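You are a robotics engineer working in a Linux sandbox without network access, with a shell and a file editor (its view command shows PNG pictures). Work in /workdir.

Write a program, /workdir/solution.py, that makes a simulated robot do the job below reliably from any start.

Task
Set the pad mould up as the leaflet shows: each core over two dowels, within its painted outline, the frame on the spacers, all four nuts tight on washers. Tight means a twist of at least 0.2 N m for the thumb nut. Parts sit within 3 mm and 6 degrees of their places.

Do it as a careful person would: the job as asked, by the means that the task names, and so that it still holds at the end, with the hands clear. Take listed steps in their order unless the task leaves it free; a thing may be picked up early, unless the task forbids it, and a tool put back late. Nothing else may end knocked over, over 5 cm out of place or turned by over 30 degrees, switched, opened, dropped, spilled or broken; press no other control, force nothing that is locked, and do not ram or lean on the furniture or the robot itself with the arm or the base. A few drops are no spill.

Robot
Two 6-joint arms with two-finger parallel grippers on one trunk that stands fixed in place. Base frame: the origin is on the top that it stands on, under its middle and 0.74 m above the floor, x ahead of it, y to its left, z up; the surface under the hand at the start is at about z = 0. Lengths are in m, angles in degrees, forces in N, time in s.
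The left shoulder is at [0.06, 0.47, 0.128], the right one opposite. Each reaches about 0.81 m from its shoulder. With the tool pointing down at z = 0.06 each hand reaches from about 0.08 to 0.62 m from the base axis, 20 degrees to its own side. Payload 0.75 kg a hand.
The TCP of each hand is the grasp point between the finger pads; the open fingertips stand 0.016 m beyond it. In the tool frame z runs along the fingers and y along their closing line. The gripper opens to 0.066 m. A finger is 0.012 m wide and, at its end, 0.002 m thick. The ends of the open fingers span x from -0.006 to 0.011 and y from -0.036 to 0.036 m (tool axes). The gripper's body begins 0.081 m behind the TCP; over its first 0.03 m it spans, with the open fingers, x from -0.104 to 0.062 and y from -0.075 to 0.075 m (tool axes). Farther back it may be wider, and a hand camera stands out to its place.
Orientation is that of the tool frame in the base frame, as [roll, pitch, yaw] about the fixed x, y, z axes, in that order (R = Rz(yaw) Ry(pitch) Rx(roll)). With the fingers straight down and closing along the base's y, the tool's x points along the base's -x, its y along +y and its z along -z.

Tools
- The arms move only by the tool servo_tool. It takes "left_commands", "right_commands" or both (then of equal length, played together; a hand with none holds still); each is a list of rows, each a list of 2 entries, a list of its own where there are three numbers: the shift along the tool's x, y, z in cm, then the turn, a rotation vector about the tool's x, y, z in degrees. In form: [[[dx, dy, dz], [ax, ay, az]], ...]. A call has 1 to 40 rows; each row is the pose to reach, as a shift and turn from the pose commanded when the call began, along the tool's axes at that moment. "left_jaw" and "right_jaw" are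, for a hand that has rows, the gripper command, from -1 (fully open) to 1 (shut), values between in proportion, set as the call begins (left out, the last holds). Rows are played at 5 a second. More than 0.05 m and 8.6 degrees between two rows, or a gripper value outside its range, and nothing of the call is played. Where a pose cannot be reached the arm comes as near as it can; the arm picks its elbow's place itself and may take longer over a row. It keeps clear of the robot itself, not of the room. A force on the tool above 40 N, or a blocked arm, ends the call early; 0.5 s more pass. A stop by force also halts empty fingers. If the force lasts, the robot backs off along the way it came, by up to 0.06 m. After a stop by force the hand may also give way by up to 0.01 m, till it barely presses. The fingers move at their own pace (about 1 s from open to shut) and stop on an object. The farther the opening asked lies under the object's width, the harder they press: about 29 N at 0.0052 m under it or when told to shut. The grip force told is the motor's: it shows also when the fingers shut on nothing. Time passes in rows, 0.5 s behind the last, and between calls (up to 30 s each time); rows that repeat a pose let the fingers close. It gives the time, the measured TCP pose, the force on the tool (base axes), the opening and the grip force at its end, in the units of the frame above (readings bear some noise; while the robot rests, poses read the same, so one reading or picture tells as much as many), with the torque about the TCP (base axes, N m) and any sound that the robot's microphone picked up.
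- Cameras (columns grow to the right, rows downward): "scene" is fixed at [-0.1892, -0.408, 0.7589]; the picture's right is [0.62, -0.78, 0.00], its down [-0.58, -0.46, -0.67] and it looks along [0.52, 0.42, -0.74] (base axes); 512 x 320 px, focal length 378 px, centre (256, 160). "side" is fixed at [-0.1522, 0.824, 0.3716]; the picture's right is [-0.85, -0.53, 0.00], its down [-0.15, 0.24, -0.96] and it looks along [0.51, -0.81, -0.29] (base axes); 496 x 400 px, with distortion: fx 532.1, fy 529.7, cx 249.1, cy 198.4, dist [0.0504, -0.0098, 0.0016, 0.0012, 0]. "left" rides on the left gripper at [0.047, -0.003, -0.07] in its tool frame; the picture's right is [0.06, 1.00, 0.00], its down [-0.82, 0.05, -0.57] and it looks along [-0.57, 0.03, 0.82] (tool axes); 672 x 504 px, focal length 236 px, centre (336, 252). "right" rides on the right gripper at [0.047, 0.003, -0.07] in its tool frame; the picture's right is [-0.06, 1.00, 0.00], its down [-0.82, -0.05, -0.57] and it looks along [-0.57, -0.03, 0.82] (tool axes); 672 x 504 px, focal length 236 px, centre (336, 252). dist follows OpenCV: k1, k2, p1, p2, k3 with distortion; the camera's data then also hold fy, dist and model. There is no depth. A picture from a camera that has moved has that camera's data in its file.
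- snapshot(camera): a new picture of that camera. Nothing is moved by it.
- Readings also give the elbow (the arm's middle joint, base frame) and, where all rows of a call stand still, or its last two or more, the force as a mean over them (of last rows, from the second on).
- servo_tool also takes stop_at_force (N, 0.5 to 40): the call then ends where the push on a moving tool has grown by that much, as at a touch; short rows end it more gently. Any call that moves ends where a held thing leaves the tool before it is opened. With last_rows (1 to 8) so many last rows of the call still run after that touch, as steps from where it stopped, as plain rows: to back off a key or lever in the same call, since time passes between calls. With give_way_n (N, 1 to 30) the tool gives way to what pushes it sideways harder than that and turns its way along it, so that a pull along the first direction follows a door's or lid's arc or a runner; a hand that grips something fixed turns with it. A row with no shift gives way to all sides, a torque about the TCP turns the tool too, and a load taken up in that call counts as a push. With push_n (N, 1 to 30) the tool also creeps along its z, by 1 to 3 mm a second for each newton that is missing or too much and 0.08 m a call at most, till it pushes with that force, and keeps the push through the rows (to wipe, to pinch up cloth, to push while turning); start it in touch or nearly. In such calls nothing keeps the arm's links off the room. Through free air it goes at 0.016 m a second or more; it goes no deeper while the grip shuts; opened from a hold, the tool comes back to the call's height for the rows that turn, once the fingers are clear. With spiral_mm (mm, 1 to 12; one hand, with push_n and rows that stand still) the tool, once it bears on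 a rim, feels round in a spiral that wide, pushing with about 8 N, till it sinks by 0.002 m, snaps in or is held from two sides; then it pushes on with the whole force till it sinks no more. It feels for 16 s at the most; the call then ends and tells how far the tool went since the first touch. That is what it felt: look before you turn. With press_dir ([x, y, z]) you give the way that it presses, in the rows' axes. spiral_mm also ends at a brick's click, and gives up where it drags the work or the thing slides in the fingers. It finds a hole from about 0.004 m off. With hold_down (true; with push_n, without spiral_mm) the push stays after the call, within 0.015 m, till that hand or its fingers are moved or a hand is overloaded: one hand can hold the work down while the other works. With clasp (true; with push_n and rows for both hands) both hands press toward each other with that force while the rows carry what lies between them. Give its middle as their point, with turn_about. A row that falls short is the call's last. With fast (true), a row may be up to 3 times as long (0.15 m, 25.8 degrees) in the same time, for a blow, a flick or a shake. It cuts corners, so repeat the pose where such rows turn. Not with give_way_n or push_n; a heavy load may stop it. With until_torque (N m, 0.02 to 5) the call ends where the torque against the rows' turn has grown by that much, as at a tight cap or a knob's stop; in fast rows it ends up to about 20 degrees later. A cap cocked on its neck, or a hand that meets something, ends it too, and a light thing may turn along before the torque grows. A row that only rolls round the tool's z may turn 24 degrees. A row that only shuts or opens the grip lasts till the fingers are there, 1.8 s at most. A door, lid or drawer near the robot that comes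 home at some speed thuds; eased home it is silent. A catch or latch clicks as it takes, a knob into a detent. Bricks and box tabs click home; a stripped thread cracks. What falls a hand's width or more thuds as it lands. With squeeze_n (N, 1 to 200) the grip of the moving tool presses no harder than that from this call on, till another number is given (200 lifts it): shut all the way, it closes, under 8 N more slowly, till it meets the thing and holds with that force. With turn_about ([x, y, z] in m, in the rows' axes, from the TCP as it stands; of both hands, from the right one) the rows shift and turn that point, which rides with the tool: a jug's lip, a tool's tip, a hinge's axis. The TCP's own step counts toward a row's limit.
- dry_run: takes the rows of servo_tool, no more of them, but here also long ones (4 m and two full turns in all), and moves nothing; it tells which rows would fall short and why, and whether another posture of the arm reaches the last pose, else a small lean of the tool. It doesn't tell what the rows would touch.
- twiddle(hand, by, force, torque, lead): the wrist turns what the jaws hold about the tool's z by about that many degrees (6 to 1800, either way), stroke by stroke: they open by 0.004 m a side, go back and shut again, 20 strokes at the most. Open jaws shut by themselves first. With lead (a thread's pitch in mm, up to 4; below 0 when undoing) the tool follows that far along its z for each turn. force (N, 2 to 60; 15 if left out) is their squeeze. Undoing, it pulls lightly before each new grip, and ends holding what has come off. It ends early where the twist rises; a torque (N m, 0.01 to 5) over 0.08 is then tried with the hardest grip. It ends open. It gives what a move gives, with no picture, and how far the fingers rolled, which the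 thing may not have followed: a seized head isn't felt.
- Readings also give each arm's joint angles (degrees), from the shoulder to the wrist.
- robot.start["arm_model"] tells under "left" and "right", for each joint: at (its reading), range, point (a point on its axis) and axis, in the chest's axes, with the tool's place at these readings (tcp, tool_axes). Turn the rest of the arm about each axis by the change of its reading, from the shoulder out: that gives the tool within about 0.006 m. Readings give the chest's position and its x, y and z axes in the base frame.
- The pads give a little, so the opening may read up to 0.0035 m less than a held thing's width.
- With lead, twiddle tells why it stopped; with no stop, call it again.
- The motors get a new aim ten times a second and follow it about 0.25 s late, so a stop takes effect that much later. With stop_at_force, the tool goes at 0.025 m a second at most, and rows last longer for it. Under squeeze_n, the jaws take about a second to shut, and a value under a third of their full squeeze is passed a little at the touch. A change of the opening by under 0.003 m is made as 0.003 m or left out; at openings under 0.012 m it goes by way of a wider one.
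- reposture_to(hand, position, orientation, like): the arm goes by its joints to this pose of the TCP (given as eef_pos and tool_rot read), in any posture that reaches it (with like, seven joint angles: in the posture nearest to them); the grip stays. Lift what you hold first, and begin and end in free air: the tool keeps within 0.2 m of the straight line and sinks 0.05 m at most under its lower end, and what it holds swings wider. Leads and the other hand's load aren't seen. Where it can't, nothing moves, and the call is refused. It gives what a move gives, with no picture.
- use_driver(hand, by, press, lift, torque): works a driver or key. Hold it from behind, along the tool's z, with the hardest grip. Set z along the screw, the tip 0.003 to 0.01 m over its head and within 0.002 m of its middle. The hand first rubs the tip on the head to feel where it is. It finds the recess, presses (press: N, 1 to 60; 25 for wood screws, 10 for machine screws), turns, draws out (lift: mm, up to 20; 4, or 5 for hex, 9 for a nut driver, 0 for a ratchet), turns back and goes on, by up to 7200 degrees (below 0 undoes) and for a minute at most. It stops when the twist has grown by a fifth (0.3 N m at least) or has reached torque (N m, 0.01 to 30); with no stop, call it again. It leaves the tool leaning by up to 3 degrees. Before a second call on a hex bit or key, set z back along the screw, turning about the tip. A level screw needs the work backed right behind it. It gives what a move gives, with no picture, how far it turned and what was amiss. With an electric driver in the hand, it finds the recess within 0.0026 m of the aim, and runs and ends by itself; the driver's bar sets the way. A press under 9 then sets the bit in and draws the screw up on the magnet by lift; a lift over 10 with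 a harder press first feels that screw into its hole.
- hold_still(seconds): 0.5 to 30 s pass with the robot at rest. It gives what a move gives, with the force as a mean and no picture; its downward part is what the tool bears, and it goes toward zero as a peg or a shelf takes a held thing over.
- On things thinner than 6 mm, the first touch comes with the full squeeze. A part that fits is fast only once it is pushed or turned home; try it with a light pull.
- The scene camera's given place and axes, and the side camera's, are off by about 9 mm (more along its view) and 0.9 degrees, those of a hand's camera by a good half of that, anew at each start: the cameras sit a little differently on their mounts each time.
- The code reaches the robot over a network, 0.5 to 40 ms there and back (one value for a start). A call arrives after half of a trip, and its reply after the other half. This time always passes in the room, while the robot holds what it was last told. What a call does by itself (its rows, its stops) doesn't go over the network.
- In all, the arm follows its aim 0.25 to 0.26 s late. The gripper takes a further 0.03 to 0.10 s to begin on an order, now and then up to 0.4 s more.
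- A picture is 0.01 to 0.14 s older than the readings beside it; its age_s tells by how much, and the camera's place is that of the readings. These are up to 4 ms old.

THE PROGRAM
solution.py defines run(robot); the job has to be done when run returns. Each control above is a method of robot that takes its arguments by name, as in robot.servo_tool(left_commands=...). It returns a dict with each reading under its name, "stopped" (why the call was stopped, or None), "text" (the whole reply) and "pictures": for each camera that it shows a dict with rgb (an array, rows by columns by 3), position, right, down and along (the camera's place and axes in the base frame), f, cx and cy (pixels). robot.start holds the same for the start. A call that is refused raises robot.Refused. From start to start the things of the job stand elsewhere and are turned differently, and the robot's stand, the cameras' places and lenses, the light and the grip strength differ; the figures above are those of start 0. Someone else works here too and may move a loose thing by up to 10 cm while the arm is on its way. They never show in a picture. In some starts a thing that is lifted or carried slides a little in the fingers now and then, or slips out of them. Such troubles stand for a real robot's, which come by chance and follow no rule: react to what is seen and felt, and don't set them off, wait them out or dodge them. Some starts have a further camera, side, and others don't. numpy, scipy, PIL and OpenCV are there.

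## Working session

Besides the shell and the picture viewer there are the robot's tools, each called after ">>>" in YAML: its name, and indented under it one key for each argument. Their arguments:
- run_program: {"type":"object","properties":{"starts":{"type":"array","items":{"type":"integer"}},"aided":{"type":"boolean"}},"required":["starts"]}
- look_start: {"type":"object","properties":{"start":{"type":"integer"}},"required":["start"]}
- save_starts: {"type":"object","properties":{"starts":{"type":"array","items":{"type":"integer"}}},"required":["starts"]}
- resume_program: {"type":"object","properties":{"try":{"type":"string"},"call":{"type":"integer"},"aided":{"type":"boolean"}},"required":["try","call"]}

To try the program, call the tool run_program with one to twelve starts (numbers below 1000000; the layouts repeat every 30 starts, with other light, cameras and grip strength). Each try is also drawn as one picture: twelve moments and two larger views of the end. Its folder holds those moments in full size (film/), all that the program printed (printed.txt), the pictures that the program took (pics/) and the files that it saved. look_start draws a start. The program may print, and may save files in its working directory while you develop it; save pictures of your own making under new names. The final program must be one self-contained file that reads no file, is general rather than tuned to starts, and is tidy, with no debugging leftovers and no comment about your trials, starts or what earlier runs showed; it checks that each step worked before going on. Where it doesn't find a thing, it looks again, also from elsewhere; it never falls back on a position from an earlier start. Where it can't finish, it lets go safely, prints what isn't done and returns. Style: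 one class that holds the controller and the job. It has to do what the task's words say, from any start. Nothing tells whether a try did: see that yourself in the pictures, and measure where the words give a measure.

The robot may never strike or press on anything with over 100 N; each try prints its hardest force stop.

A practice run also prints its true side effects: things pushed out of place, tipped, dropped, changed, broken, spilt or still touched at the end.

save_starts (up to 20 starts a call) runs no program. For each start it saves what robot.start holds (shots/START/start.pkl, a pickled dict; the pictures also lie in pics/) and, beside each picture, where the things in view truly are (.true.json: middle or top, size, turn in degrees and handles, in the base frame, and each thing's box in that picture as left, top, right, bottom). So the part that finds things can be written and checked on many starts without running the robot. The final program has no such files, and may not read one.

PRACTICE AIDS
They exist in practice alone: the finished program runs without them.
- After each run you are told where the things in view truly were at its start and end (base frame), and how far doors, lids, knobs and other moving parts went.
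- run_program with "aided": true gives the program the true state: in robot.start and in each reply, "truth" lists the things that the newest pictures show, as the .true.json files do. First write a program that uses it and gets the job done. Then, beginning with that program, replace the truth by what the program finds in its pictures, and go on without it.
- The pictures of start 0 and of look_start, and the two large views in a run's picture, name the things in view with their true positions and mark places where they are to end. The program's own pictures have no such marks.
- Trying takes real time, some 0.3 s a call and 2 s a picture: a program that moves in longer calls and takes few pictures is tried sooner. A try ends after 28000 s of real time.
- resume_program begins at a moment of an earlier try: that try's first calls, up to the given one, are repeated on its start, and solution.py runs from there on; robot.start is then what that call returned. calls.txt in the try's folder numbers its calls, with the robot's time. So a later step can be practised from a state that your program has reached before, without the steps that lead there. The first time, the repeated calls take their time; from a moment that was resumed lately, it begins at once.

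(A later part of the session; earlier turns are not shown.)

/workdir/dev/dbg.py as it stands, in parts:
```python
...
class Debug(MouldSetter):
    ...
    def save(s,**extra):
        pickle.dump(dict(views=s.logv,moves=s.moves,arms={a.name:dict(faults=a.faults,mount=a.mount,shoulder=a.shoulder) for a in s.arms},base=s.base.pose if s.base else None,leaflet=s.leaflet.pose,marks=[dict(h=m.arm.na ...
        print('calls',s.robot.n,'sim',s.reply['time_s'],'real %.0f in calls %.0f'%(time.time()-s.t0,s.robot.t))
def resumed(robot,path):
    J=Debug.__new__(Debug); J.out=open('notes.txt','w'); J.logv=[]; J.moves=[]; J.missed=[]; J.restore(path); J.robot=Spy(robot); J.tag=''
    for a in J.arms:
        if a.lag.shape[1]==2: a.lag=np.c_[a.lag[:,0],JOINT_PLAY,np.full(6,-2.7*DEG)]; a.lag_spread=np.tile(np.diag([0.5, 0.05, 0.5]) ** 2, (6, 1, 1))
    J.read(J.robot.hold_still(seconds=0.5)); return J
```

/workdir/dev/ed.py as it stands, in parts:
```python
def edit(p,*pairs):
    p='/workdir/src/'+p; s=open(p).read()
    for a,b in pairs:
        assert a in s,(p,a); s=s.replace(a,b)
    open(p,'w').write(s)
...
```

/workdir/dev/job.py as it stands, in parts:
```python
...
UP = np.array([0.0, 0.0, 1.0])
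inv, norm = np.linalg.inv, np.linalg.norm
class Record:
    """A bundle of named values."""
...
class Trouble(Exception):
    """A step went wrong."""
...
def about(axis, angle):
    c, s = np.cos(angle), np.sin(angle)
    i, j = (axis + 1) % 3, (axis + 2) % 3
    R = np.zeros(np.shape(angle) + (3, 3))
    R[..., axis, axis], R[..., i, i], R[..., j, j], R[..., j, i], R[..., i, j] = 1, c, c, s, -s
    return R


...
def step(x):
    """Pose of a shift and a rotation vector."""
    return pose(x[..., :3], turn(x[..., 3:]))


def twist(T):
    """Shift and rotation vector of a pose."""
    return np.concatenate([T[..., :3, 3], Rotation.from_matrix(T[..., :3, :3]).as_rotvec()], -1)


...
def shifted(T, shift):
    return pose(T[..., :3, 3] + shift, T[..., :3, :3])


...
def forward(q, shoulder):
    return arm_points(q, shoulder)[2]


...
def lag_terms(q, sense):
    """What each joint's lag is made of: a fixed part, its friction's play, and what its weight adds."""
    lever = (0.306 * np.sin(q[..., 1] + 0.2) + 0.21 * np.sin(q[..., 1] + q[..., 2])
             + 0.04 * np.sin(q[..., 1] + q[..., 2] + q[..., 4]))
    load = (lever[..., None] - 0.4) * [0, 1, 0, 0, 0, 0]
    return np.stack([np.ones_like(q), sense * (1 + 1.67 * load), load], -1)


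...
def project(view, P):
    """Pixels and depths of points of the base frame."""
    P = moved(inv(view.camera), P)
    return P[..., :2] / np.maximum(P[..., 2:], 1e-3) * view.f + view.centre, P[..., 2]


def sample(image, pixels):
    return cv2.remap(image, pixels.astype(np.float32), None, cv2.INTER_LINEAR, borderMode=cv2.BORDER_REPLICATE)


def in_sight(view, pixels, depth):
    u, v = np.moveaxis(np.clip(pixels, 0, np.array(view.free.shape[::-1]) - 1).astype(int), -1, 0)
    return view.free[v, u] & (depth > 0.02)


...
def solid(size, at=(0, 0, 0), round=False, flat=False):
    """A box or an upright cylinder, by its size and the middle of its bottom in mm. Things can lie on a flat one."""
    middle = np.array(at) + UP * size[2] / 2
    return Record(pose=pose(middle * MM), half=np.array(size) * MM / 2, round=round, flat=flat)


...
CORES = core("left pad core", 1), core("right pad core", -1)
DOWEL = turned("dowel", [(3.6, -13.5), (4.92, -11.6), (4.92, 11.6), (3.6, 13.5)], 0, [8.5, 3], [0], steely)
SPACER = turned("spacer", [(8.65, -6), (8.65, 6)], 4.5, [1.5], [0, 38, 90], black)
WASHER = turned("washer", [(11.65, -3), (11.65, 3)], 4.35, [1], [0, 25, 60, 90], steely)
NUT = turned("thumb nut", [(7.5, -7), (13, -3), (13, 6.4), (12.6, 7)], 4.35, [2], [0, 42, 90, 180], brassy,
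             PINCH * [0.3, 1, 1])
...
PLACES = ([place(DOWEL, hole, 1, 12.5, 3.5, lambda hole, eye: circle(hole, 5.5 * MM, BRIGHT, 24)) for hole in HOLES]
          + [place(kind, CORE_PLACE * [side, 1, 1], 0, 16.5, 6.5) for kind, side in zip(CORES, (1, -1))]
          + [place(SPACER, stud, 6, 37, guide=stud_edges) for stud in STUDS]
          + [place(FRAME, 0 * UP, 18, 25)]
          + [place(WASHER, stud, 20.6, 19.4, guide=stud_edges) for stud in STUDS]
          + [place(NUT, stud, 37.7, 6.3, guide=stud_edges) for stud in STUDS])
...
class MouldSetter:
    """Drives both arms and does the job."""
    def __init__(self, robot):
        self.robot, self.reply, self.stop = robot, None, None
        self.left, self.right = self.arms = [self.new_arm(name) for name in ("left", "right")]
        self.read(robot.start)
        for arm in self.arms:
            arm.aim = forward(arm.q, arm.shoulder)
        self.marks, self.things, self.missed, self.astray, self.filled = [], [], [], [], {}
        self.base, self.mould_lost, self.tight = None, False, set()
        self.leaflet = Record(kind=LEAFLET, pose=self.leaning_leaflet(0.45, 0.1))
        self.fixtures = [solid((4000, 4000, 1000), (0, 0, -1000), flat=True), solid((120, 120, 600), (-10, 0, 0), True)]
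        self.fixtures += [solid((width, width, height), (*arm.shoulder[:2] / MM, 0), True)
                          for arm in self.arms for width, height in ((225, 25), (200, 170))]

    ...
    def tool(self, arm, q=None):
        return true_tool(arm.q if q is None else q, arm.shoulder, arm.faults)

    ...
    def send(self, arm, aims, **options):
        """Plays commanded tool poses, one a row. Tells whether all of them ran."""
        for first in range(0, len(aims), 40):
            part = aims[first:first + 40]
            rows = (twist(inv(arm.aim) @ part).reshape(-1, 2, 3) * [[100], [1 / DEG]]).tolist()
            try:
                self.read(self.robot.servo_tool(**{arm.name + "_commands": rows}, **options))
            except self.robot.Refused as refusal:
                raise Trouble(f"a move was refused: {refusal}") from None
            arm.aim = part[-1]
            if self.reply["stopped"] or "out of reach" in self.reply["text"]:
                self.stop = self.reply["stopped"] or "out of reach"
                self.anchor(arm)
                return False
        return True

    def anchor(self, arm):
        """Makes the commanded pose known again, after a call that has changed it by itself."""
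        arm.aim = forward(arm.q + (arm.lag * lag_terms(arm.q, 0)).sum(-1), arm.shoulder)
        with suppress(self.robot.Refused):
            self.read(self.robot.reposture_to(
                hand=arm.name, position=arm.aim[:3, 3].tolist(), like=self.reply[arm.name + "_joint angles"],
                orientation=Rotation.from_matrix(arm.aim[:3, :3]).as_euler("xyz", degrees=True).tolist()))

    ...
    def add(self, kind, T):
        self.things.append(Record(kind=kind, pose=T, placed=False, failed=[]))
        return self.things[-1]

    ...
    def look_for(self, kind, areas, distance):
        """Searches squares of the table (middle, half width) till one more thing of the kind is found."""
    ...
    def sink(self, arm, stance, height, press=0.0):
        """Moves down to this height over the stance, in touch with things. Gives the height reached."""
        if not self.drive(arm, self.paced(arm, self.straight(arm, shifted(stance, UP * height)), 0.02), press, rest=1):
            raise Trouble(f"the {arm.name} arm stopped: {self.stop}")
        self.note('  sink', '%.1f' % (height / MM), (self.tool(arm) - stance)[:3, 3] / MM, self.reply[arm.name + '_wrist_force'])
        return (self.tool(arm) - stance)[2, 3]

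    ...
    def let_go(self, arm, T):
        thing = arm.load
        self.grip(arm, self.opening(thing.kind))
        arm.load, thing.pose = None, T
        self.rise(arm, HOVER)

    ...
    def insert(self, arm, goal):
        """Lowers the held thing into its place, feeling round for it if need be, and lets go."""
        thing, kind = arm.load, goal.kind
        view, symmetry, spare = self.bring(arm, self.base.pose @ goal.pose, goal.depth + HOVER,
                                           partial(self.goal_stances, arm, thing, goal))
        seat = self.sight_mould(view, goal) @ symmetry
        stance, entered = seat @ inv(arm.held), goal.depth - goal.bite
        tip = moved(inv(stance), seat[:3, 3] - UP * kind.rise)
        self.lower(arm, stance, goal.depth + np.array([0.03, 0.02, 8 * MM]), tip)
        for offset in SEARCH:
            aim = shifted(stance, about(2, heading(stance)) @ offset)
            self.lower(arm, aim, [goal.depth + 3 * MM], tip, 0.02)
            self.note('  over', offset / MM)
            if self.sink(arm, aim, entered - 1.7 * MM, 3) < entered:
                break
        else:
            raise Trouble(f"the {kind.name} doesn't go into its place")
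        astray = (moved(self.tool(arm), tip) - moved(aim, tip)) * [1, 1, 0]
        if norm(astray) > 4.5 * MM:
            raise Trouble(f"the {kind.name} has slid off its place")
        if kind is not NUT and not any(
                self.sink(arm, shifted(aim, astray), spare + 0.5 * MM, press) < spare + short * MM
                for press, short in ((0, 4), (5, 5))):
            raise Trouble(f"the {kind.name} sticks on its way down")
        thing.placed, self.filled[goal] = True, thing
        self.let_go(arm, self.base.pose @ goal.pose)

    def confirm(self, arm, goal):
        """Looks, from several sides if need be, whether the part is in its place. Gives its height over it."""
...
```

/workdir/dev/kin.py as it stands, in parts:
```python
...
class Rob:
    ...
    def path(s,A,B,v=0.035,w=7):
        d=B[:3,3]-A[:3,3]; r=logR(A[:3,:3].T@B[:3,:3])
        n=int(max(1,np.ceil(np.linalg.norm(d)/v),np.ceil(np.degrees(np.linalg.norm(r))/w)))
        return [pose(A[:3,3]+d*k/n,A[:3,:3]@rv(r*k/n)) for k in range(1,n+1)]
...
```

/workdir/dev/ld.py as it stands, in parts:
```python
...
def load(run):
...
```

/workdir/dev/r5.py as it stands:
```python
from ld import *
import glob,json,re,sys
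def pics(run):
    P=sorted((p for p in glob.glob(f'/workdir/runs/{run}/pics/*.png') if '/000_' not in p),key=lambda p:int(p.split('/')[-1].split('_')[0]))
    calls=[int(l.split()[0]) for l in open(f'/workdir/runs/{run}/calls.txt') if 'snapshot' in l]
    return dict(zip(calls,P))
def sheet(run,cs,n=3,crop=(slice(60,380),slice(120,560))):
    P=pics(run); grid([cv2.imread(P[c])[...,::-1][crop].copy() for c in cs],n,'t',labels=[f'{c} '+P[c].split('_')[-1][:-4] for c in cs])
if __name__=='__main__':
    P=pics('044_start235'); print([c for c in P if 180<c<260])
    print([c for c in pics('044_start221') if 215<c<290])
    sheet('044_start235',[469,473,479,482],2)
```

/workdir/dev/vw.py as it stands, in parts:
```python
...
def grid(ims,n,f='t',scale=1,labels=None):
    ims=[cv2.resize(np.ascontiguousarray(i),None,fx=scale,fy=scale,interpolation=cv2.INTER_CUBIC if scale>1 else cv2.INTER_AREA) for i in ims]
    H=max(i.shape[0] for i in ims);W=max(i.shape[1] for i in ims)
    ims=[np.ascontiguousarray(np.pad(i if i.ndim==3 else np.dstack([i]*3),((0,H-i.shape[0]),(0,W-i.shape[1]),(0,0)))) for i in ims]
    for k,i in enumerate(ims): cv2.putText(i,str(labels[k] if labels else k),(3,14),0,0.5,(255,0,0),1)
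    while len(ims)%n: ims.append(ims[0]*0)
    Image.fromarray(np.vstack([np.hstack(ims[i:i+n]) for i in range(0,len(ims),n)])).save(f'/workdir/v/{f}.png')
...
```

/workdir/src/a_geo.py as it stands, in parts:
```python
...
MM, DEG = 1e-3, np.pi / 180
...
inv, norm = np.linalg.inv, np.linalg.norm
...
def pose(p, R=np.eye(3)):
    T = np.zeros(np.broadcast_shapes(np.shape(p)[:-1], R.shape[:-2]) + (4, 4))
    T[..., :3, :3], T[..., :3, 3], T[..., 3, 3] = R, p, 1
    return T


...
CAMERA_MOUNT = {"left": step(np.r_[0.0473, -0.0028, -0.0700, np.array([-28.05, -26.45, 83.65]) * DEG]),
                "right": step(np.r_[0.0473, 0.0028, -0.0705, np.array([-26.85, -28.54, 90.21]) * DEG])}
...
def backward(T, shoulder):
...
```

```bash
cd /workdir && awk '$1>=190 && $1<=260' runs/045_start235/notes.txt | cut -c1-140; cd dev; cat > r6.py <<'E'
from r5 import *
L=pickle.load(open('/workdir/runs/045_start235/log.pkl','rb'))
for run,lo,hi in (('044_start235',186,218),('044_start221',236,263),('045_start235',205,226)):
    P=pics(run); print(run)
    for c,p in P.items():
        if lo<=c<=hi:
            j=json.load(open(p[:-4]+'.json')); h=p.split('_')[-1][:-4]
            C=pose(j['position'],Rotation.from_matrix(np.array([j['right'],j['down'],j['along']]).T).as_matrix())@inv(CAMERA_MOUNT[h])
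            sh=L['arms'][h]['shoulder']; print(' ',c,h,(C[:3,3]/MM).round(),'z',C[:3,2].round(2),'q',(backward(C,sh)/DEG).round())
E
python3 r6.py; sed -n '200,212p' ../runs/044_start235/calls.txt | tr '\n' ';';  sed -n '241,260p' ../runs/044_start221/calls.txt | tr '\n' ';'; grep -n "JOINT_LOW\b.*=\|JOINT_HIGH.*=" ../src/a_geo.py
```

```text
192   at grasp [-0.2 -0.2 -0.4] width 8.5
193   in hand 0.69 [-0.1 -0.1 -0.  0.1 1. -0. ] w 8.5
196   in hand 0.80 [ 0.1 -0. -0.1 0.  0.3 -0. ] w 8.9
196   mould 189 0.99 [ 0.2 -0.7 -0.3]
196   guide 24 1.00 [-0.1 0. -0. ]
210   over [0. 0. 0.]
211   sink 7.3 [ 0.2 -0.3 2.9] [3.0, 7.2, 3.0]
212   sink 0.5 [0.7 0.7 0.2] [3.2, 5.8, 2.8]
216   mould 182 0.99 [-0. -0.2 -0.2]
216   guide 18 0.75 [-0. 0. 0.]
216   seated dowel 0.66 [ 0.1 0.1 -0. -0.4 0.4 0. ]
216 STATE p2.pkl
249 FOUND dowel 0.19 [ 261.3 -339.  13.5] lean 0
251   relocate dowel 0.17 0.30 [3.6 0.6 0. ]
251 FOUND dowel 0.18 [ 220.2 -338.6  13.5] lean 0
253   relocate dowel 0.13 0.29 [ 3.5 -0.5 -0. ]
253 LOOKED dowel [ 219.9 -333.4 220. ] 15 0 []
044_start235
  187 right [ 466. -281.   41.] z [ 0.32  0.15 -0.94] q [ 25.  15. 111.   0.  34.  -7.]
  190 right [314. 115.  92.] z [ 0.25  0.3  -0.92] q [69. 48. 44. -8. 66. 12.]
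  202 right [312. 115.  86.] z [ 0.25  0.32 -0.92] q [69. 47. 46. -7. 64. 13.]
  209 right [ 260. -567.  117.] z [-0.16  0.04 -0.99] q [-24. -15. 129.  -2.  76.   1.]
  213 right [ 379. -442.  121.] z [-0.15 -0.12 -0.98] q [  9.   3. 109.  -6.  78.  -2.]
  215 right [ 262. -437.  123.] z [-0.14 -0.11 -0.98] q [ 13. -19. 131.  -4.  77.   0.]
  217 right [ 185. -399.   79.] z [-0.5  -0.38 -0.78] q [ 33.  -4. 134.  -3.  88.   4.]
044_start221
  237 right [ 123. -350.   84.] z [-0.23 -0.5  -0.84] q [ 64. -10. 138.  -1.  86.   7.]
  239 right [ 116. -281.   95.] z [-0.15 -0.36 -0.92] q [ 72.  -8. 129.   2.  82.  14.]
  241 right [ 183. -295.  103.] z [-0.09 -0.21 -0.97] q [ 57. -13. 130.  -2.  76.   1.]
  243 right [ 267. -302.  102.] z [-0.14 -0.19 -0.97] q [ 41.  -3. 120.  -3.  77.   0.]
  254 right [ 372. -473.  118.] z [-0.25 -0.04 -0.97] q [  1.   5. 107.  -2.  83.   5.]
  256 right [ 255. -459.  122.] z [-0.22 -0.1  -0.97] q [  7. -18. 131.  -4.  81.  -3.]
  260 right [  69. -304.   86.] z [-0.55 -0.38 -0.75] q [ 64.  -4. 134.  19.  87.  29.]
  262 right [ 135. -298.  114.] z [-0.16 -0.36 -0.92] q [ 66. -11. 128.   0.  86.  10.]
045_start235
  216 right [313. 117.  82.] z [ 0.24  0.32 -0.92] q [69. 48. 45. -7. 64. 12.]
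  221 right [ 205. -534.  118.] z [-0.18 -0.01 -0.98] q [-19. -28. 139.  -4.  79.  -2.]
  223 right [ 326. -521.  118.] z [-0.17 -0.07 -0.98] q [ -7.  -6. 119.  -5.  76.  -5.]
  225 right [ 450. -518.  122.] z [-0.16 -0.07 -0.98] q [-4. 15. 91. -5. 83. -3.]
200 333.6 s servo_tool;201 334.9 s servo_tool;202 335.0 s snapshot;203 335.8 s servo_tool;204 342.6 s servo_tool;205 343.4 s reposture_to;206 345.2 s servo_tool;207 346.0 s reposture_to;208 348.1 s servo_tool;209 348.2 s snapshot;210 349.7 s servo_tool;211 350.5 s reposture_to;212 352.7 s servo_tool;241 410.1 s snapshot;242 411.9 s servo_tool;243 411.9 s snapshot;244 413.8 s servo_tool;245 416.7 s servo_tool;246 417.5 s reposture_to;247 418.9 s servo_tool;248 419.6 s reposture_to;249 421.2 s servo_tool;250 421.9 s reposture_to;251 423.3 s servo_tool;252 424.0 s reposture_to;253 426.0 s servo_tool;254 426.1 s snapshot;255 428.1 s servo_tool;256 428.1 s snapshot;257 430.1 s servo_tool;258 430.8 s reposture_to;259 433.4 s servo_tool;260 433.5 s snapshot;105:JOINT_LOW = np.array([-75.8, -32, 26, -125, 16, -168]) * DEG
106:JOINT_HIGH = np.array([75.8, 68, 150, 125, 120, 168]) * DEG
```

```bash
cd /workdir && cat > solution.py <<'E'
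def run(robot):
    print('\n'.join(l for l in robot.start['text'].split('\n') if not l.startswith(('left','chest'))))
    robot.snapshot(camera='scene'); robot.snapshot(camera='right')
E
sed -n 85,207p src/a_geo.py
```

```text
    return pose([x, y, z], about(2, yaw))


def heading(T):
    return np.arctan2(T[1, 0], T[0, 0])


def levelled(T):
    """The pose of a round thing, turned about its axis so that its y axis is level."""
    return pose(T[:3, 3], about(2, np.arctan2(T[1, 2], T[0, 2])) @ about(1, np.arccos(np.clip(T[2, 2], -1, 1))))


def pointing(yaw, tilt):
    """Tool axes with level jaws; at yaw 0 the camera is on the -x side, and tilt raises it."""
    return about(2, yaw) @ about(1, tilt + np.pi)


# ---------------------------------------------------------------------------------- the robot

UPPER_ARM, FOREARM, HAND = np.array([0.0596, 0, 0.3]), 0.3, 0.1997
JOINT_LOW = np.array([-75.8, -32, 26, -125, 16, -168]) * DEG
JOINT_HIGH = np.array([75.8, 68, 150, 125, 120, 168]) * DEG
JOINT_PLAY = np.array([0.25, 0.68, 0.4, 0.09, 0.09, 0.3]) * DEG
JOINT_STIFFNESS = np.array([43, 265, 227, 10.4, 37, 10.4])
# Spread of the faults in the readings: joint zeros, sag, tool place, shoulder place.
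FAULT_SPREAD = np.r_[[3 * DEG] * 6, [0.05] * 3, [0.7 * MM] * 3, [0.4 * DEG] * 3, [2 * MM] * 3]
FULL_OPEN = 66 * MM
CAMERA_MOUNT = {"left": step(np.r_[0.0473, -0.0028, -0.0700, np.array([-28.05, -26.45, 83.65]) * DEG]),
                "right": step(np.r_[0.0473, 0.0028, -0.0705, np.array([-26.85, -28.54, 90.21]) * DEG])}


def arm_points(q, shoulder):
    """Elbow, wrist and tool pose at joint angles q."""
    R = about(2, q[..., 0])
    elbow = shoulder + R @ about(1, q[..., 1]) @ UPPER_ARM
    R = R @ about(1, q[..., 1] + q[..., 2])
    wrist = elbow + FOREARM * R[..., 2]
    R = R @ about(2, q[..., 3]) @ about(1, q[..., 4]) @ about(2, q[..., 5])
    return elbow, wrist, pose(wrist + HAND * R[..., 2], R)


def forward(q, shoulder):
    return arm_points(q, shoulder)[2]


def backward(T, shoulder):
    w = T[..., :3, 3] - HAND * T[..., :3, 2] - shoulder
    upper, kink = norm(UPPER_ARM), np.arctan2(UPPER_ARM[0], UPPER_ARM[2])
    bend = np.arccos(np.clip(((w ** 2).sum(-1) - upper ** 2 - FOREARM ** 2) / (2 * upper * FOREARM), -1, 1))
    waist = np.arctan2(w[..., 1], w[..., 0])
    lean = (np.arctan2(np.hypot(w[..., 0], w[..., 1]), w[..., 2])
            - np.arctan2(FOREARM * np.sin(bend), upper + FOREARM * np.cos(bend)))
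    W = np.swapaxes(about(2, waist) @ about(1, lean + bend), -1, -2) @ T[..., :3, :3]
    return np.stack([waist, lean - kink, bend + kink, np.arctan2(W[..., 1, 2], W[..., 0, 2]),
                     np.arccos(np.clip(W[..., 2, 2], -1, 1)), np.arctan2(W[..., 2, 1], -W[..., 2, 0])], -1)


def joint_faults(q, faults):
    """True joint angles less their readings: zero errors, and sag under the arm's weight."""
    fore = FOREARM * np.sin(q[..., 1] + q[..., 2])
    hand = HAND * np.sin(q[..., 1] + q[..., 2] + q[..., 4])
    none = 0 * fore
    levers = [none, faults[6] * (FOREARM * np.sin(q[..., 1]) + fore), faults[7] * fore, none, faults[8] * hand, none]
    return faults[:6] + np.stack(levers, -1)


def true_tool(q, shoulder, faults):
    return forward(q + joint_faults(q, faults), shoulder + faults[15:]) @ step(faults[9:15])


def joints_for(T, shoulder, faults):
    q = backward(T @ inv(step(faults[9:15])), shoulder + faults[15:])
    return q - joint_faults(q - joint_faults(q, faults), faults)


def lag_terms(q, sense):
    """What each joint's lag is made of: a fixed part, its friction's play, and what its weight adds."""
    lever = (0.306 * np.sin(q[..., 1] + 0.2) + 0.21 * np.sin(q[..., 1] + q[..., 2])
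             + 0.04 * np.sin(q[..., 1] + q[..., 2] + q[..., 4]))
    load = (lever[..., None] - 0.4) * [0, 1, 0, 0, 0, 0]
    return np.stack([np.ones_like(q), sense * (1 + 1.67 * load), load], -1)


def least_lean(waist):
    """How far the upper arm may lean back without reaching far past the side of its own foot."""
    room = (0.105 - 0.025 * np.cos(waist)) / (np.abs(np.sin(waist)) + 1e-6) - 0.02
    return np.maximum(-np.arcsin(np.minimum(room / UPPER_ARM[2], 1)), JOINT_LOW[1])


def within_reach(q, margin=0.0):
    return ((q > JOINT_LOW + margin) & (q < JOINT_HIGH - margin)).all(-1) & (q[..., 1] > least_lean(q[..., 0]) + margin)


def limited(q):
    """The nearest allowed joint angles, with the tool's direction and height kept as far as may be."""
    q = q + np.maximum(JOINT_LOW[2] - q[..., 2:3], 0) * [0, -0.5, 1, 0, -0.5, 0]
    q = q + np.maximum(least_lean(q[..., :1]) - q[..., 1:2], 0) * [0, 1, -1, 0, 0, 0]
    return np.clip(q, JOINT_LOW, JOINT_HIGH)


def hand_spheres(width):
    """The hand as spheres (x, y, z, radius) in the tool's axes."""
    spheres = []
    for z in (15, 12, 9, 5, 0, -6, -12, -19, -27, -36, -46, -58):
        back, front = -1 + 0.365 * (z - 16), np.interp(-z, [-16, 18, 45], [8, 15, 33])
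        inner, outer = 0.1 * (16 - z), np.interp(-z, [-16, 18, 35, 50], [2, 16, 24, 28])
        r = (outer - inner) / 2
        for x in np.linspace(back + r, front - r, 3):
            spheres += [(x, side * (width / MM / 2 + inner + r), z, r) for side in (-1, 1)]
    spheres += [(x, y, -92, 18) for x in (-17, 18) for y in np.linspace(-60, 60, 7)]
    spheres += [(51, 0, -75, 14), (-55, 0, -122, 24)] + [(-88, y, -122, 27) for y in (-8, 8)]
    spheres += [(0, 0, z, 38) for z in (-130, -165, -200)]
    return np.array(spheres) * MM


def distance_to(block, P):
    """Signed distance from points to a box or an upright cylinder."""
    over = np.abs(moved(inv(block.pose), P))
    if block.round:
        over = np.stack([np.hypot(over[..., 0], over[..., 1]), over[..., 2]], -1) - block.half[1:]
    else:
        over = over - block.half
    return norm(np.maximum(over, 0), axis=-1) + np.minimum(over.max(-1), 0)
```

>>> resume_program:
  try: "044_start221"
  call: 245

```text
start 221: the program ran to its end; ended at 417 s after 2 calls; force stops 1, the hardest at 47 N; side effects: none; picture: runs/047_start221/film.png
truly, at the start (base frame, m): mould base middle [0.29, 0.106, 0.029], turned -93.0 degrees; left pad core middle [0.262, 0.292, 0.026], turned -94.0 degrees; right pad core middle [0.262, 0.49, 0.026], turned 135.0 degrees; clamp frame middle [0.415, 0.407, 0.032], turned -89.0 degrees; dowel pin middle [0.473, -0.288, 0.022], turned 140.0 degrees; spacer sleeve middle [0.311, -0.049, 0.006], turned -175.0 degrees; thick washer middle [0.323, -0.099, 0.018], turned 90.0 degrees; dowel pin middle [0.355, -0.251, 0.022], turned -165.0 degrees; spacer sleeve middle [0.394, -0.298, 0.01], turned 132.0 degrees; thick washer middle [0.323, -0.153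, 0.018], turned 90.0 degrees; dowel pin middle [0.418, -0.147, 0.022], turned 134.0 degrees; spacer sleeve middle [0.421, -0.181, 0.014], turned -32.0 degrees; thick washer middle [0.323, -0.207, 0.018], turned 90.0 degrees; dowel pin middle [0.463, -0.172, 0.022], turned -115.0 degrees; spacer sleeve middle [0.46, -0.13, 0.014], turned -51.0 degrees; thick washer middle [0.323, -0.261, 0.018], turned 90.0 degrees
truly, at the end (base frame, m): mould base middle [0.29, 0.106, 0.029], turned -93.0 degrees; left pad core middle [0.262, 0.292, 0.026], turned -94.0 degrees; right pad core middle [0.262, 0.49, 0.026], turned 135.0 degrees; clamp frame middle [0.415, 0.407, 0.032], turned -89.0 degrees; dowel pin middle [0.275, 0.153, 0.021], turned 176.0 degrees; spacer sleeve middle [0.311, -0.049, 0.006], turned -175.0 degrees; thick washer middle [0.323, -0.099, 0.018], turned 90.0 degrees; dowel pin middle [0.317, 0.152, 0.021], turned 27.0 degrees; spacer sleeve middle [0.394, -0.298, 0.01], turned 131.0 degrees; thick washer middle [0.323, -0.153, 0.018], turned 90.0 degrees; dowel pin middle [0.418, -0.147, 0.022], turned 134.0 degrees; spacer sleeve middle [0.421, -0.181, 0.014], turned -32.0 degrees; thick washer middle [0.323, -0.207, 0.018], turned 90.0 degrees; dowel pin middle [0.463, -0.172, 0.022], turned -115.0 degrees; spacer sleeve middle [0.46, -0.13, 0.014], turned -51.0 degrees; thick washer middle [0.323, -0.261, 0.018], turned 90.0 degrees
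time_s: 416.7
right_eef_pos: [0.2532, -0.5321, 0.0975]
right_tool_rot: [-176.9, -27.5, -171.3]
right_wrist_force: [-0.2, -1.5, 0.1]
right_ft_torque: [0.02, 0.12, 0.12]
right_width: 0.066
right_finger_force: 0.1
right_joint angles: [-7.5, -5.6, 0.0, 127.3, -10.5, 84.2, -13.5]
right_elbow: [0.09, -0.4741, 0.4319]
right joints allow a turn about the tool's z of: [180.0, -160.0]
stops so far: 1, the hardest at 47 N
stopped in row 12 (right hand): the force on the tool passed its limit at 47 N (the readings are from after the stop); the commanded pose is now the measured one
```

>>> resume_program:
  try: "044_start235"
  call: 204

```text
start 235: the program ran to its end; ended at 343 s after 2 calls; force stops 1, the hardest at 40 N; side effects: none; picture: runs/048_start235/film.png
truly, at the start (base frame, m): mould base middle [0.268, 0.086, 0.029], turned -1.0 degrees; left pad core middle [0.265, 0.28, 0.026], turned 179.0 degrees; right pad core middle [0.236, 0.406, 0.026], turned -140.0 degrees; clamp frame middle [0.406, 0.32, 0.032], turned 95.0 degrees; dowel pin middle [0.272, -0.111, 0.014], turned 108.0 degrees; spacer sleeve middle [0.38, -0.07, 0.006], turned 102.0 degrees; thick washer middle [0.323, -0.149, 0.018], turned 90.0 degrees; dowel pin middle [0.487, -0.133, 0.022], turned 15.0 degrees; spacer sleeve middle [0.487, -0.349, 0.01], turned 96.0 degrees; thick washer middle [0.323, -0.203, 0.018], turned 90.0 degrees; dowel pin middle [0.468, -0.286, 0.022], turned -136.0 degrees; spacer sleeve middle [0.471, -0.236, 0.014], turned -179.0 degrees; thick washer middle [0.323, -0.257, 0.018], turned 90.0 degrees; dowel pin middle [0.507, -0.199, 0.005], turned 89.0 degrees; spacer sleeve middle [0.464, -0.164, 0.014], turned -32.0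 degrees; thick washer middle [0.323, -0.311, 0.018], turned 90.0 degrees
truly, at the end (base frame, m): mould base middle [0.268, 0.086, 0.029], turned -1.0 degrees; left pad core middle [0.265, 0.28, 0.026], turned 179.0 degrees; right pad core middle [0.236, 0.406, 0.026], turned -140.0 degrees; clamp frame middle [0.406, 0.32, 0.032], turned 95.0 degrees; dowel pin middle [0.221, 0.111, 0.021], turned 20.0 degrees; spacer sleeve middle [0.38, -0.07, 0.006], turned 102.0 degrees; thick washer middle [0.323, -0.149, 0.018], turned 90.0 degrees; dowel pin middle [0.222, 0.069, 0.021], turned 139.0 degrees; spacer sleeve middle [0.487, -0.349, 0.01], turned 96.0 degrees; thick washer middle [0.323, -0.203, 0.018], turned 90.0 degrees; dowel pin middle [0.315, 0.109, 0.021], turned -90.0 degrees; spacer sleeve middle [0.471, -0.236, 0.014], turned -179.0 degrees; thick washer middle [0.323, -0.257, 0.018], turned 90.0 degrees; dowel pin middle [0.507, -0.199, 0.005], turned 89.0 degrees; spacer sleeve middle [0.464, -0.164, 0.014], turned -32.0 degrees; thick washer middle [0.323, -0.311, 0.018], turned 90.0 degrees
time_s: 342.6
right_eef_pos: [0.3912, -0.5862, 0.1079]
right_tool_rot: [-169.1, -14.7, 180.0]
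right_wrist_force: [-9.7, 2.4, -1.2]
right_ft_torque: [0.07, -0.02, -0.07]
right_width: 0.0659
right_finger_force: 0.0
right_joint angles: [-11.6, 10.3, 0.0, 102.2, -13.8, 80.1, -9.2]
right_elbow: [0.1698, -0.493, 0.413]
right joints allow a turn about the tool's z of: [180.0, -160.0]
stops so far: 1, the hardest at 40 N
stopped in row 32 (right hand): the force on the tool passed its limit at 40 N (the readings are from after the stop); the commanded pose is now the measured one
```

```bash
cd /workdir/dev && cp final_044.py ../solution.py; ls ../runs/047_start221/pics | tail -6; cat > r7.py <<'E'
from ld import *
import glob
ims=[]
for run in ('047_start221','048_start235'):
    for h in ('scene','right'):
        p=sorted(glob.glob(f'/workdir/runs/{run}/pics/*_{h}.png'))[-1]
        ims.append(cv2.resize((255*(cv2.imread(p)[...,::-1]/255)**.7).astype(np.uint8),(640,420)))
grid(ims,2,'t')
E
python3 r7.py; python3 -c "
import json,glob
for s in (0,11,25):
    for f in glob.glob(f'/workdir/shots/{s}/pics/*scene*.true.json'):
        d=json.load(open(f)); d=d if isinstance(d,list) else d.get('things',d)
        print(s,sorted({t['name'] for t in d}))
"
```

```text
282_scene.json
282_scene.png
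283_right.json
283_right.png
0 ['clamp frame', 'dowel pin', 'left pad core', 'mould base', 'right pad core', 'spacer sleeve', 'thick washer']
11 ['clamp frame', 'dowel pin', 'left pad core', 'mould base', 'right pad core', 'spacer sleeve', 'thick washer']
25 ['clamp frame', 'dowel pin', 'left pad core', 'mould base', 'right pad core', 'spacer sleeve', 'thick washer']
```

View /workdir/v/t.png

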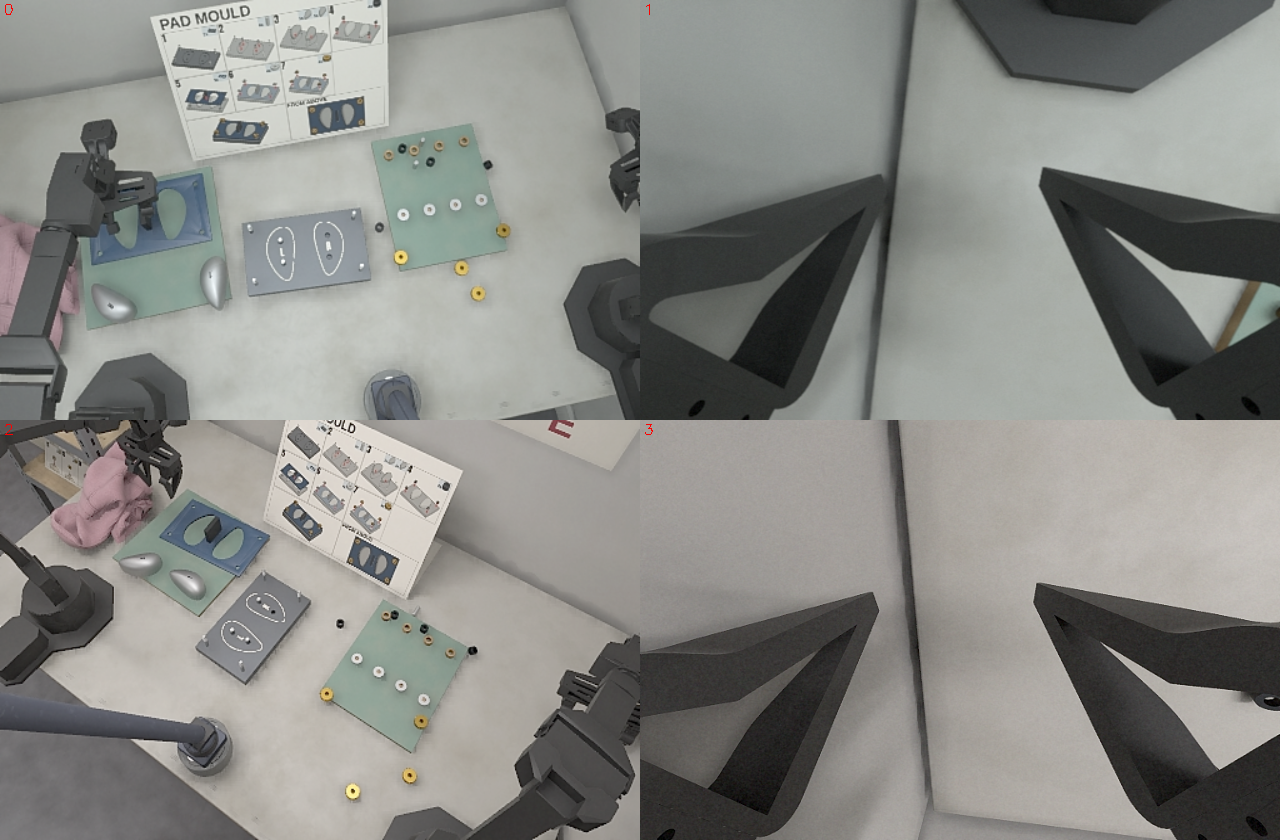

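```bash
cd /workdir/dev && ls ../shots | wc -l; cat > r8.py <<'E'
from ld import *
import glob,json,os
ims=[];lab=[]
def rectify(p,xr,yr,res=.004):
    j=json.load(open(p[:-4]+'.json')); C=pose(j['position'],np.array([j['right'],j['down'],j['along']]).T)
    rgb=cv2.imread(p)[...,::-1].copy(); v=Record(camera=C,f=j['f'],centre=np.array([j['cx'],j['cy']])-.5,rgb=rgb)
    x,y=np.meshgrid(np.arange(xr[1],xr[0],-res),np.arange(yr[1],yr[0],-res),indexing='ij')
    q,d=project(v,np.dstack([x,y,0*x])); im=cv2.remap(rgb,q.astype('f4'),None,cv2.INTER_LINEAR)
    im=(255*(im/255)**.8).astype(np.uint8)
    for yy in (-.55,-.6,-.65): im[::4,int((yr[1]-yy)/res)]=(255,0,0)
    for xx in (.65,.7,.75): im[int((xr[1]-xx)/res),::4]=(255,0,0)
    return im
for s in range(0,30,2):
    p=glob.glob(f'/workdir/shots/{s}/pics/*right.png')
    if p: ims.append(rectify(p[0],(0.1,.85),(-.75,-.15),.0025)); lab.append(str(s))
grid(ims,5,'t',labels=lab)
E
python3 r8.py
```

```text
30
```

View /workdir/v/t.png

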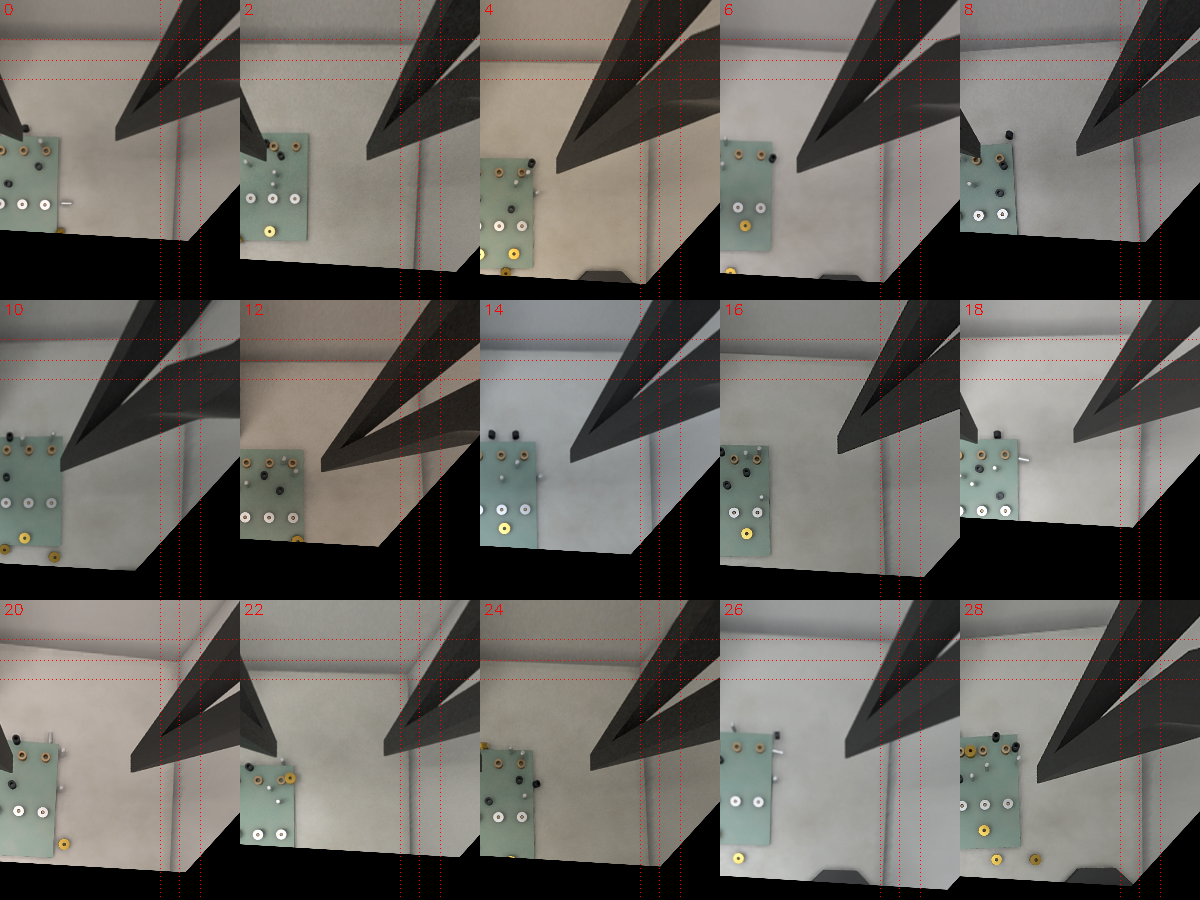

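```bash
cd /workdir/dev && cat > r9.py <<'E'
from ld import *
import glob
from scipy.ndimage import gaussian_filter1d as gf
done={}
for d in sorted(glob.glob('/workdir/runs/0[234][0-9]*/log.pkl'))[::-1]:
    run=d.split('/')[-2]; lay=int(run.split('start')[1])%30
    if lay in done or not glob.glob(d.replace('log.pkl','s0.pkl')): continue
    try: L,V=load(run)
    except Exception as e: continue
    V=[v for v in V if v.tag=='parts' and v.arm.name=='right'][:22]
    if len(V)<10: continue
    out=[]
    for axis,(a,b) in ((1,(np.arange(-.68,-.46,.002),np.arange(.22,.5,.01))),(0,(np.arange(.58,.84,.002),np.arange(-.45,-.25,.01)))):
        A,B=np.meshgrid(a,b,indexing='ij'); X=np.dstack([B,A,0*A] if axis else [A,B,0*A]); est=[]
        for v in V:
            p,dd=project(v,X); ok=in_sight(v,p,dd); g=sample(v.rgb,p).astype(float).mean(-1)
            if (ok.sum(1)>3).mean()>.8:
                r=(gf(g,4,axis=0)-g)*ok; r=r.sum(1)/np.maximum(ok.sum(1),6); est.append(a[np.argmax(r[4:-4])+4])
        out.append('%.3f(%d,%.3f)'%(np.median(est),len(est),np.median(np.abs(est-np.median(est)))) if est else '-')
    done[lay]=out+['leaflet x %.2f'%L['leaflet'][0,3]]
for k in sorted(done): print(k,*done[k])
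E
python3 r9.py
```

```text
0 -0.585(2,0.001) 0.734(10,0.000) leaflet x 0.61
1 - 0.730(5,0.000) leaflet x 0.60
2 - 0.732(5,0.000) leaflet x 0.59
3 - 0.684(7,0.000) leaflet x 0.55
4 - 0.680(7,0.000) leaflet x 0.55
5 -0.666(3,0.002) 0.730(9,0.000) leaflet x 0.59
6 -0.590(1,0.000) 0.726(9,0.000) leaflet x 0.60
7 -0.588(1,0.000) 0.680(7,0.000) leaflet x 0.54
8 -0.582(1,0.000) 0.731(10,0.001) leaflet x 0.58
9 -0.586(1,0.000) 0.724(5,0.000) leaflet x 0.60
10 -0.582(1,0.000) 0.736(8,0.000) leaflet x 0.59
11 - 0.746(2,0.000) leaflet x 0.58
12 - 0.734(4,0.000) leaflet x 0.60
13 -0.634(1,0.000) 0.728(8,0.000) leaflet x 0.58
14 - 0.728(5,0.000) leaflet x 0.58
15 - 0.728(4,0.000) leaflet x 0.60
16 - 0.730(3,0.000) leaflet x 0.59
17 - 0.721(2,0.001) leaflet x 0.59
18 -0.590(1,0.000) 0.732(8,0.001) leaflet x 0.61
19 -0.584(1,0.000) 0.748(8,0.002) leaflet x 0.60
20 - 0.730(4,0.000) leaflet x 0.59
21 -0.586(1,0.000) 0.724(9,0.000) leaflet x 0.59
22 - 0.678(4,0.000) leaflet x 0.54
23 - 0.682(2,0.000) leaflet x 0.54
24 - 0.730(3,0.000) leaflet x 0.58
25 - 0.733(6,0.001) leaflet x 0.60
26 -0.590(1,0.000) 0.724(9,0.000) leaflet x 0.58
27 -0.586(1,0.000) 0.726(7,0.000) leaflet x 0.59
28 -0.586(1,0.000) 0.734(5,0.000) leaflet x 0.58
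29 -0.592(1,0.000) 0.730(7,0.002) leaflet x 0.59
```

```bash
cd /workdir/dev && cat > e1.py <<'E'
from ed import *
edit('d_job.py',
('''        self.fixtures = [solid((4000, 4000, 1000), (0, 0, -1000), flat=True), solid((120, 120, 600), (-10, 0, 0), True)]
''','''        # The table, the walls ahead and to the right, the trunk and the arms' feet.
        self.fixtures = [solid((4000, 4000, 1000), (0, 0, -1000), flat=True), solid((1000, 4000, 1000), (1175, 0, 0)),
                         solid((4000, 1000, 1000), (0, -1070, 0)), solid((120, 120, 600), (-10, 0, 0), True)]
'''),
('''        """Plays commanded tool poses, one a row. Tells whether all of them ran."""
''','''        """Plays commanded tool poses, one a row unless the step is too long for that. Tells whether all of them ran."""
        froms = np.concatenate([arm.aim[None], aims[:-1]])
        hops = twist(inv(froms) @ aims)
        counts = 1 + (norm(hops.reshape(-1, 2, 3), axis=2) // [0.048, 8.4 * DEG]).max(1).astype(int)
        aims = np.array([T @ step(hop * (k + 1) / n) for T, hop, n in zip(froms, hops, counts) for k in range(n)])
'''))
edit('g_handle.py',
('''        if kind is not NUT and not any(
                self.sink(arm, shifted(aim, astray), spare + 0.5 * MM, press) < spare + short * MM
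                for press, short in ((0, 4), (5, 5))):
            raise Trouble(f"the {kind.name} sticks on its way down")
''','''        # A ring that jams well down its stud slides home by itself once it is let go.
        far = goal.depth - 9 * MM if kind in (SPACER, WASHER) else 0
        if kind is not NUT and not any(
                self.sink(arm, shifted(aim, astray), spare + 0.5 * MM, press) < max(spare + short * MM, far)
                for press, short in ((0, 4), (5, 5))):
            raise Trouble(f"the {kind.name} sticks on its way down")
'''))
E
python3 e1.py; sh mk.sh; grep -n "class Record" -A8 job.py; grep -n "^def twist" -A6 job.py;  grep -n "^def step" -A6 job.py; cat > ../solution.py <<'E'
import sys; sys.path.insert(0,'/workdir/dev')
from dbg import *
def run(robot):
    J=resumed(robot,'/workdir/runs/045_start235/s0.pkl')
    J.fixtures=MouldSetter(Record(start=pickle.load(open('/workdir/shots/0/start.pkl','rb')))).fixtures
    J.left.aim=forward(J.left.q,J.left.shoulder)
    a=J.right; print(J.reply['right_wrist_force'],J.tool(a)[:3,3])
    J.things=[t for t in J.things if t.kind not in (DOWEL,SPACER,*CORES)]
    for g in PLACES[:9]: t=J.add(g.kind,J.base.pose@g.pose); t.placed=True; J.filled[g]=t
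    a.load=t; a.held=inv(J.tool(a))@t.pose
    a.aim=forward(a.q+(a.lag*lag_terms(a.q,0)).sum(-1),a.shoulder); a.aim=shifted(a.aim,-UP*.022)
    try:
        J.let_go(a,t.pose); J.anchor(a); print(J.confirm(a,PLACES[8]))
        J.anchor(J.left); J.look_for(DOWEL,[(.22,-.333,.22)],.19)
        a.aim0=a.aim; print(J.send(a,np.array([shifted(a.aim@pose(0*UP,about(2,.5)),UP*.07)])))
    finally: J.save()
E
```

```text
23:class Record:
24-    """A bundle of named values."""
25-
26-    def __init__(self, **values):
27-        vars(self).update(values)
28-
29-
30-class Trouble(Exception):
31-    """A step went wrong."""
71:def twist(T):
72-    """Shift and rotation vector of a pose."""
73-    return np.concatenate([T[..., :3, 3], Rotation.from_matrix(T[..., :3, :3]).as_rotvec()], -1)
74-
75-
76-def moved(T, P):
77-    return np.asarray(P) @ np.swapaxes(T[..., :3, :3], -1, -2) + (T[:3, 3] if T.ndim == 2 else T[..., None, :3, 3])
66:def step(x):
67-    """Pose of a shift and a rotation vector."""
68-    return pose(x[..., :3], turn(x[..., 3:]))
69-
70-
71-def twist(T):
72-    """Shift and rotation vector of a pose."""
```

>>> resume_program:
  try: "044_start235"
  call: 497

```text
start 235: the program crashed; ended at 801 s after 12 calls; force stops 3, the hardest at 40 N; side effects: none; picture: runs/049_start235/film.png
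truly, at the start (base frame, m): mould base middle [0.268, 0.086, 0.029], turned -1.0 degrees; left pad core middle [0.265, 0.28, 0.026], turned 179.0 degrees; right pad core middle [0.236, 0.406, 0.026], turned -140.0 degrees; clamp frame middle [0.406, 0.32, 0.032], turned 95.0 degrees; dowel pin middle [0.272, -0.111, 0.014], turned 108.0 degrees; spacer sleeve middle [0.38, -0.07, 0.006], turned 102.0 degrees; thick washer middle [0.323, -0.149, 0.018], turned 90.0 degrees; dowel pin middle [0.487, -0.133, 0.022], turned 15.0 degrees; spacer sleeve middle [0.487, -0.349, 0.01], turned 96.0 degrees; thick washer middle [0.323, -0.203, 0.018], turned 90.0 degrees; dowel pin middle [0.468, -0.286, 0.022], turned -136.0 degrees; spacer sleeve middle [0.471, -0.236, 0.014], turned -179.0 degrees; thick washer middle [0.323, -0.257, 0.018], turned 90.0 degrees; dowel pin middle [0.507, -0.199, 0.005], turned 89.0 degrees; spacer sleeve middle [0.464, -0.164, 0.014], turned -32.0 degrees; thick washer middle [0.323, -0.311, 0.018], turned 90.0 degrees
truly, at the end (base frame, m): mould base middle [0.268, 0.086, 0.029], turned -1.0 degrees; left pad core middle [0.219, 0.088, 0.038], turned -1.0 degrees; right pad core middle [0.316, 0.086, 0.038], turned 0.0 degrees; clamp frame middle [0.406, 0.32, 0.032], turned 95.0 degrees; dowel pin middle [0.221, 0.111, 0.021], turned 21.0 degrees; spacer sleeve middle [0.199, -0.01, 0.006], turned 180.0 degrees; thick washer middle [0.323, -0.149, 0.018], turned 90.0 degrees; dowel pin middle [0.222, 0.069, 0.021], turned 141.0 degrees; spacer sleeve middle [0.487, -0.349, 0.01], turned 96.0 degrees; thick washer middle [0.323, -0.203, 0.018], turned 90.0 degrees; dowel pin middle [0.315, 0.109, 0.021], turned -91.0 degrees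; spacer sleeve middle [0.27, -0.03, 0.006], turned -172.0 degrees; thick washer middle [0.323, -0.257, 0.018], turned 90.0 degrees; spacer sleeve middle [0.409, 0.057, 0.008], turned 15.0 degrees; thick washer middle [0.323, -0.311, 0.018], turned 90.0 degrees; thumb nut middle [0.221, -0.138, 0.015], turned -63.0 degrees
[6.8, 5.9, 5.2] [0.38 0.04 0.05]
calls 12 sim 801.1 real 10 in calls 10
Traceback (most recent call last):
  File "solution.py", line 13, in run
    J.let_go(a,t.pose); J.anchor(a); print(J.confirm(a,PLACES[8]))
                                           ~~~~~~~~~^^^^^^^^^^^^^
  File "/workdir/dev/job.py", line 1647, in confirm
    raise self.lose(self.filled.pop(goal), "isn't in its place")
job.Trouble: the spacer isn't in its place
```

>>> resume_program:
  try: "044_start235"
  call: 498

```text
start 235: the program ran to its end; ended at 834 s after 39 calls; force stops 0; side effects: none; picture: runs/050_start235/film.png
truly, at the start (base frame, m): mould base middle [0.268, 0.086, 0.029], turned -1.0 degrees; left pad core middle [0.265, 0.28, 0.026], turned 179.0 degrees; right pad core middle [0.236, 0.406, 0.026], turned -140.0 degrees; clamp frame middle [0.406, 0.32, 0.032], turned 95.0 degrees; dowel pin middle [0.272, -0.111, 0.014], turned 108.0 degrees; spacer sleeve middle [0.38, -0.07, 0.006], turned 102.0 degrees; thick washer middle [0.323, -0.149, 0.018], turned 90.0 degrees; dowel pin middle [0.487, -0.133, 0.022], turned 15.0 degrees; spacer sleeve middle [0.487, -0.349, 0.01], turned 96.0 degrees; thick washer middle [0.323, -0.203, 0.018], turned 90.0 degrees; dowel pin middle [0.468, -0.286, 0.022], turned -136.0 degrees; spacer sleeve middle [0.471, -0.236, 0.014], turned -179.0 degrees; thick washer middle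 [0.323, -0.257, 0.018], turned 90.0 degrees; dowel pin middle [0.507, -0.199, 0.005], turned 89.0 degrees; spacer sleeve middle [0.464, -0.164, 0.014], turned -32.0 degrees; thick washer middle [0.323, -0.311, 0.018], turned 90.0 degrees
truly, at the end (base frame, m): mould base middle [0.268, 0.086, 0.029], turned -1.0 degrees; left pad core middle [0.219, 0.088, 0.038], turned -1.0 degrees; right pad core middle [0.316, 0.085, 0.038], turned -1.0 degrees; clamp frame middle [0.406, 0.32, 0.032], turned 95.0 degrees; spacer sleeve middle [0.165, 0.038, 0.026], turned 24.0 degrees; thick washer middle [0.323, -0.149, 0.018], turned 90.0 degrees; spacer sleeve middle [0.487, -0.349, 0.01], turned 96.0 degrees; thick washer middle [0.323, -0.203, 0.018], turned 90.0 degrees; spacer sleeve middle [0.37, 0.135, 0.026], turned -98.0 degrees; thick washer middle [0.323, -0.257, 0.018], turned 90.0 degrees; thick washer middle [0.323, -0.311, 0.018], turned 90.0 degrees; thumb nut middle [0.221, -0.138, 0.015], turned -63.0 degrees; thumb nut middle [0.28, -0.327, 0.015], turned 59.0 degrees; thumb nut middle [0.179, -0.357, 0.007], turned -65.0 degrees; thumb nut middle [0.093, -0.281, 0.007], turned 89.0 degrees; core board middle [0.352, 0.347, 0.004], turned -91.0 degrees
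[0.6, 0.7, 21.8] [0.37 0.04 0.06]
-0.0003961227175348671
True
calls 39 sim 833.9 real 30 in calls 25
```

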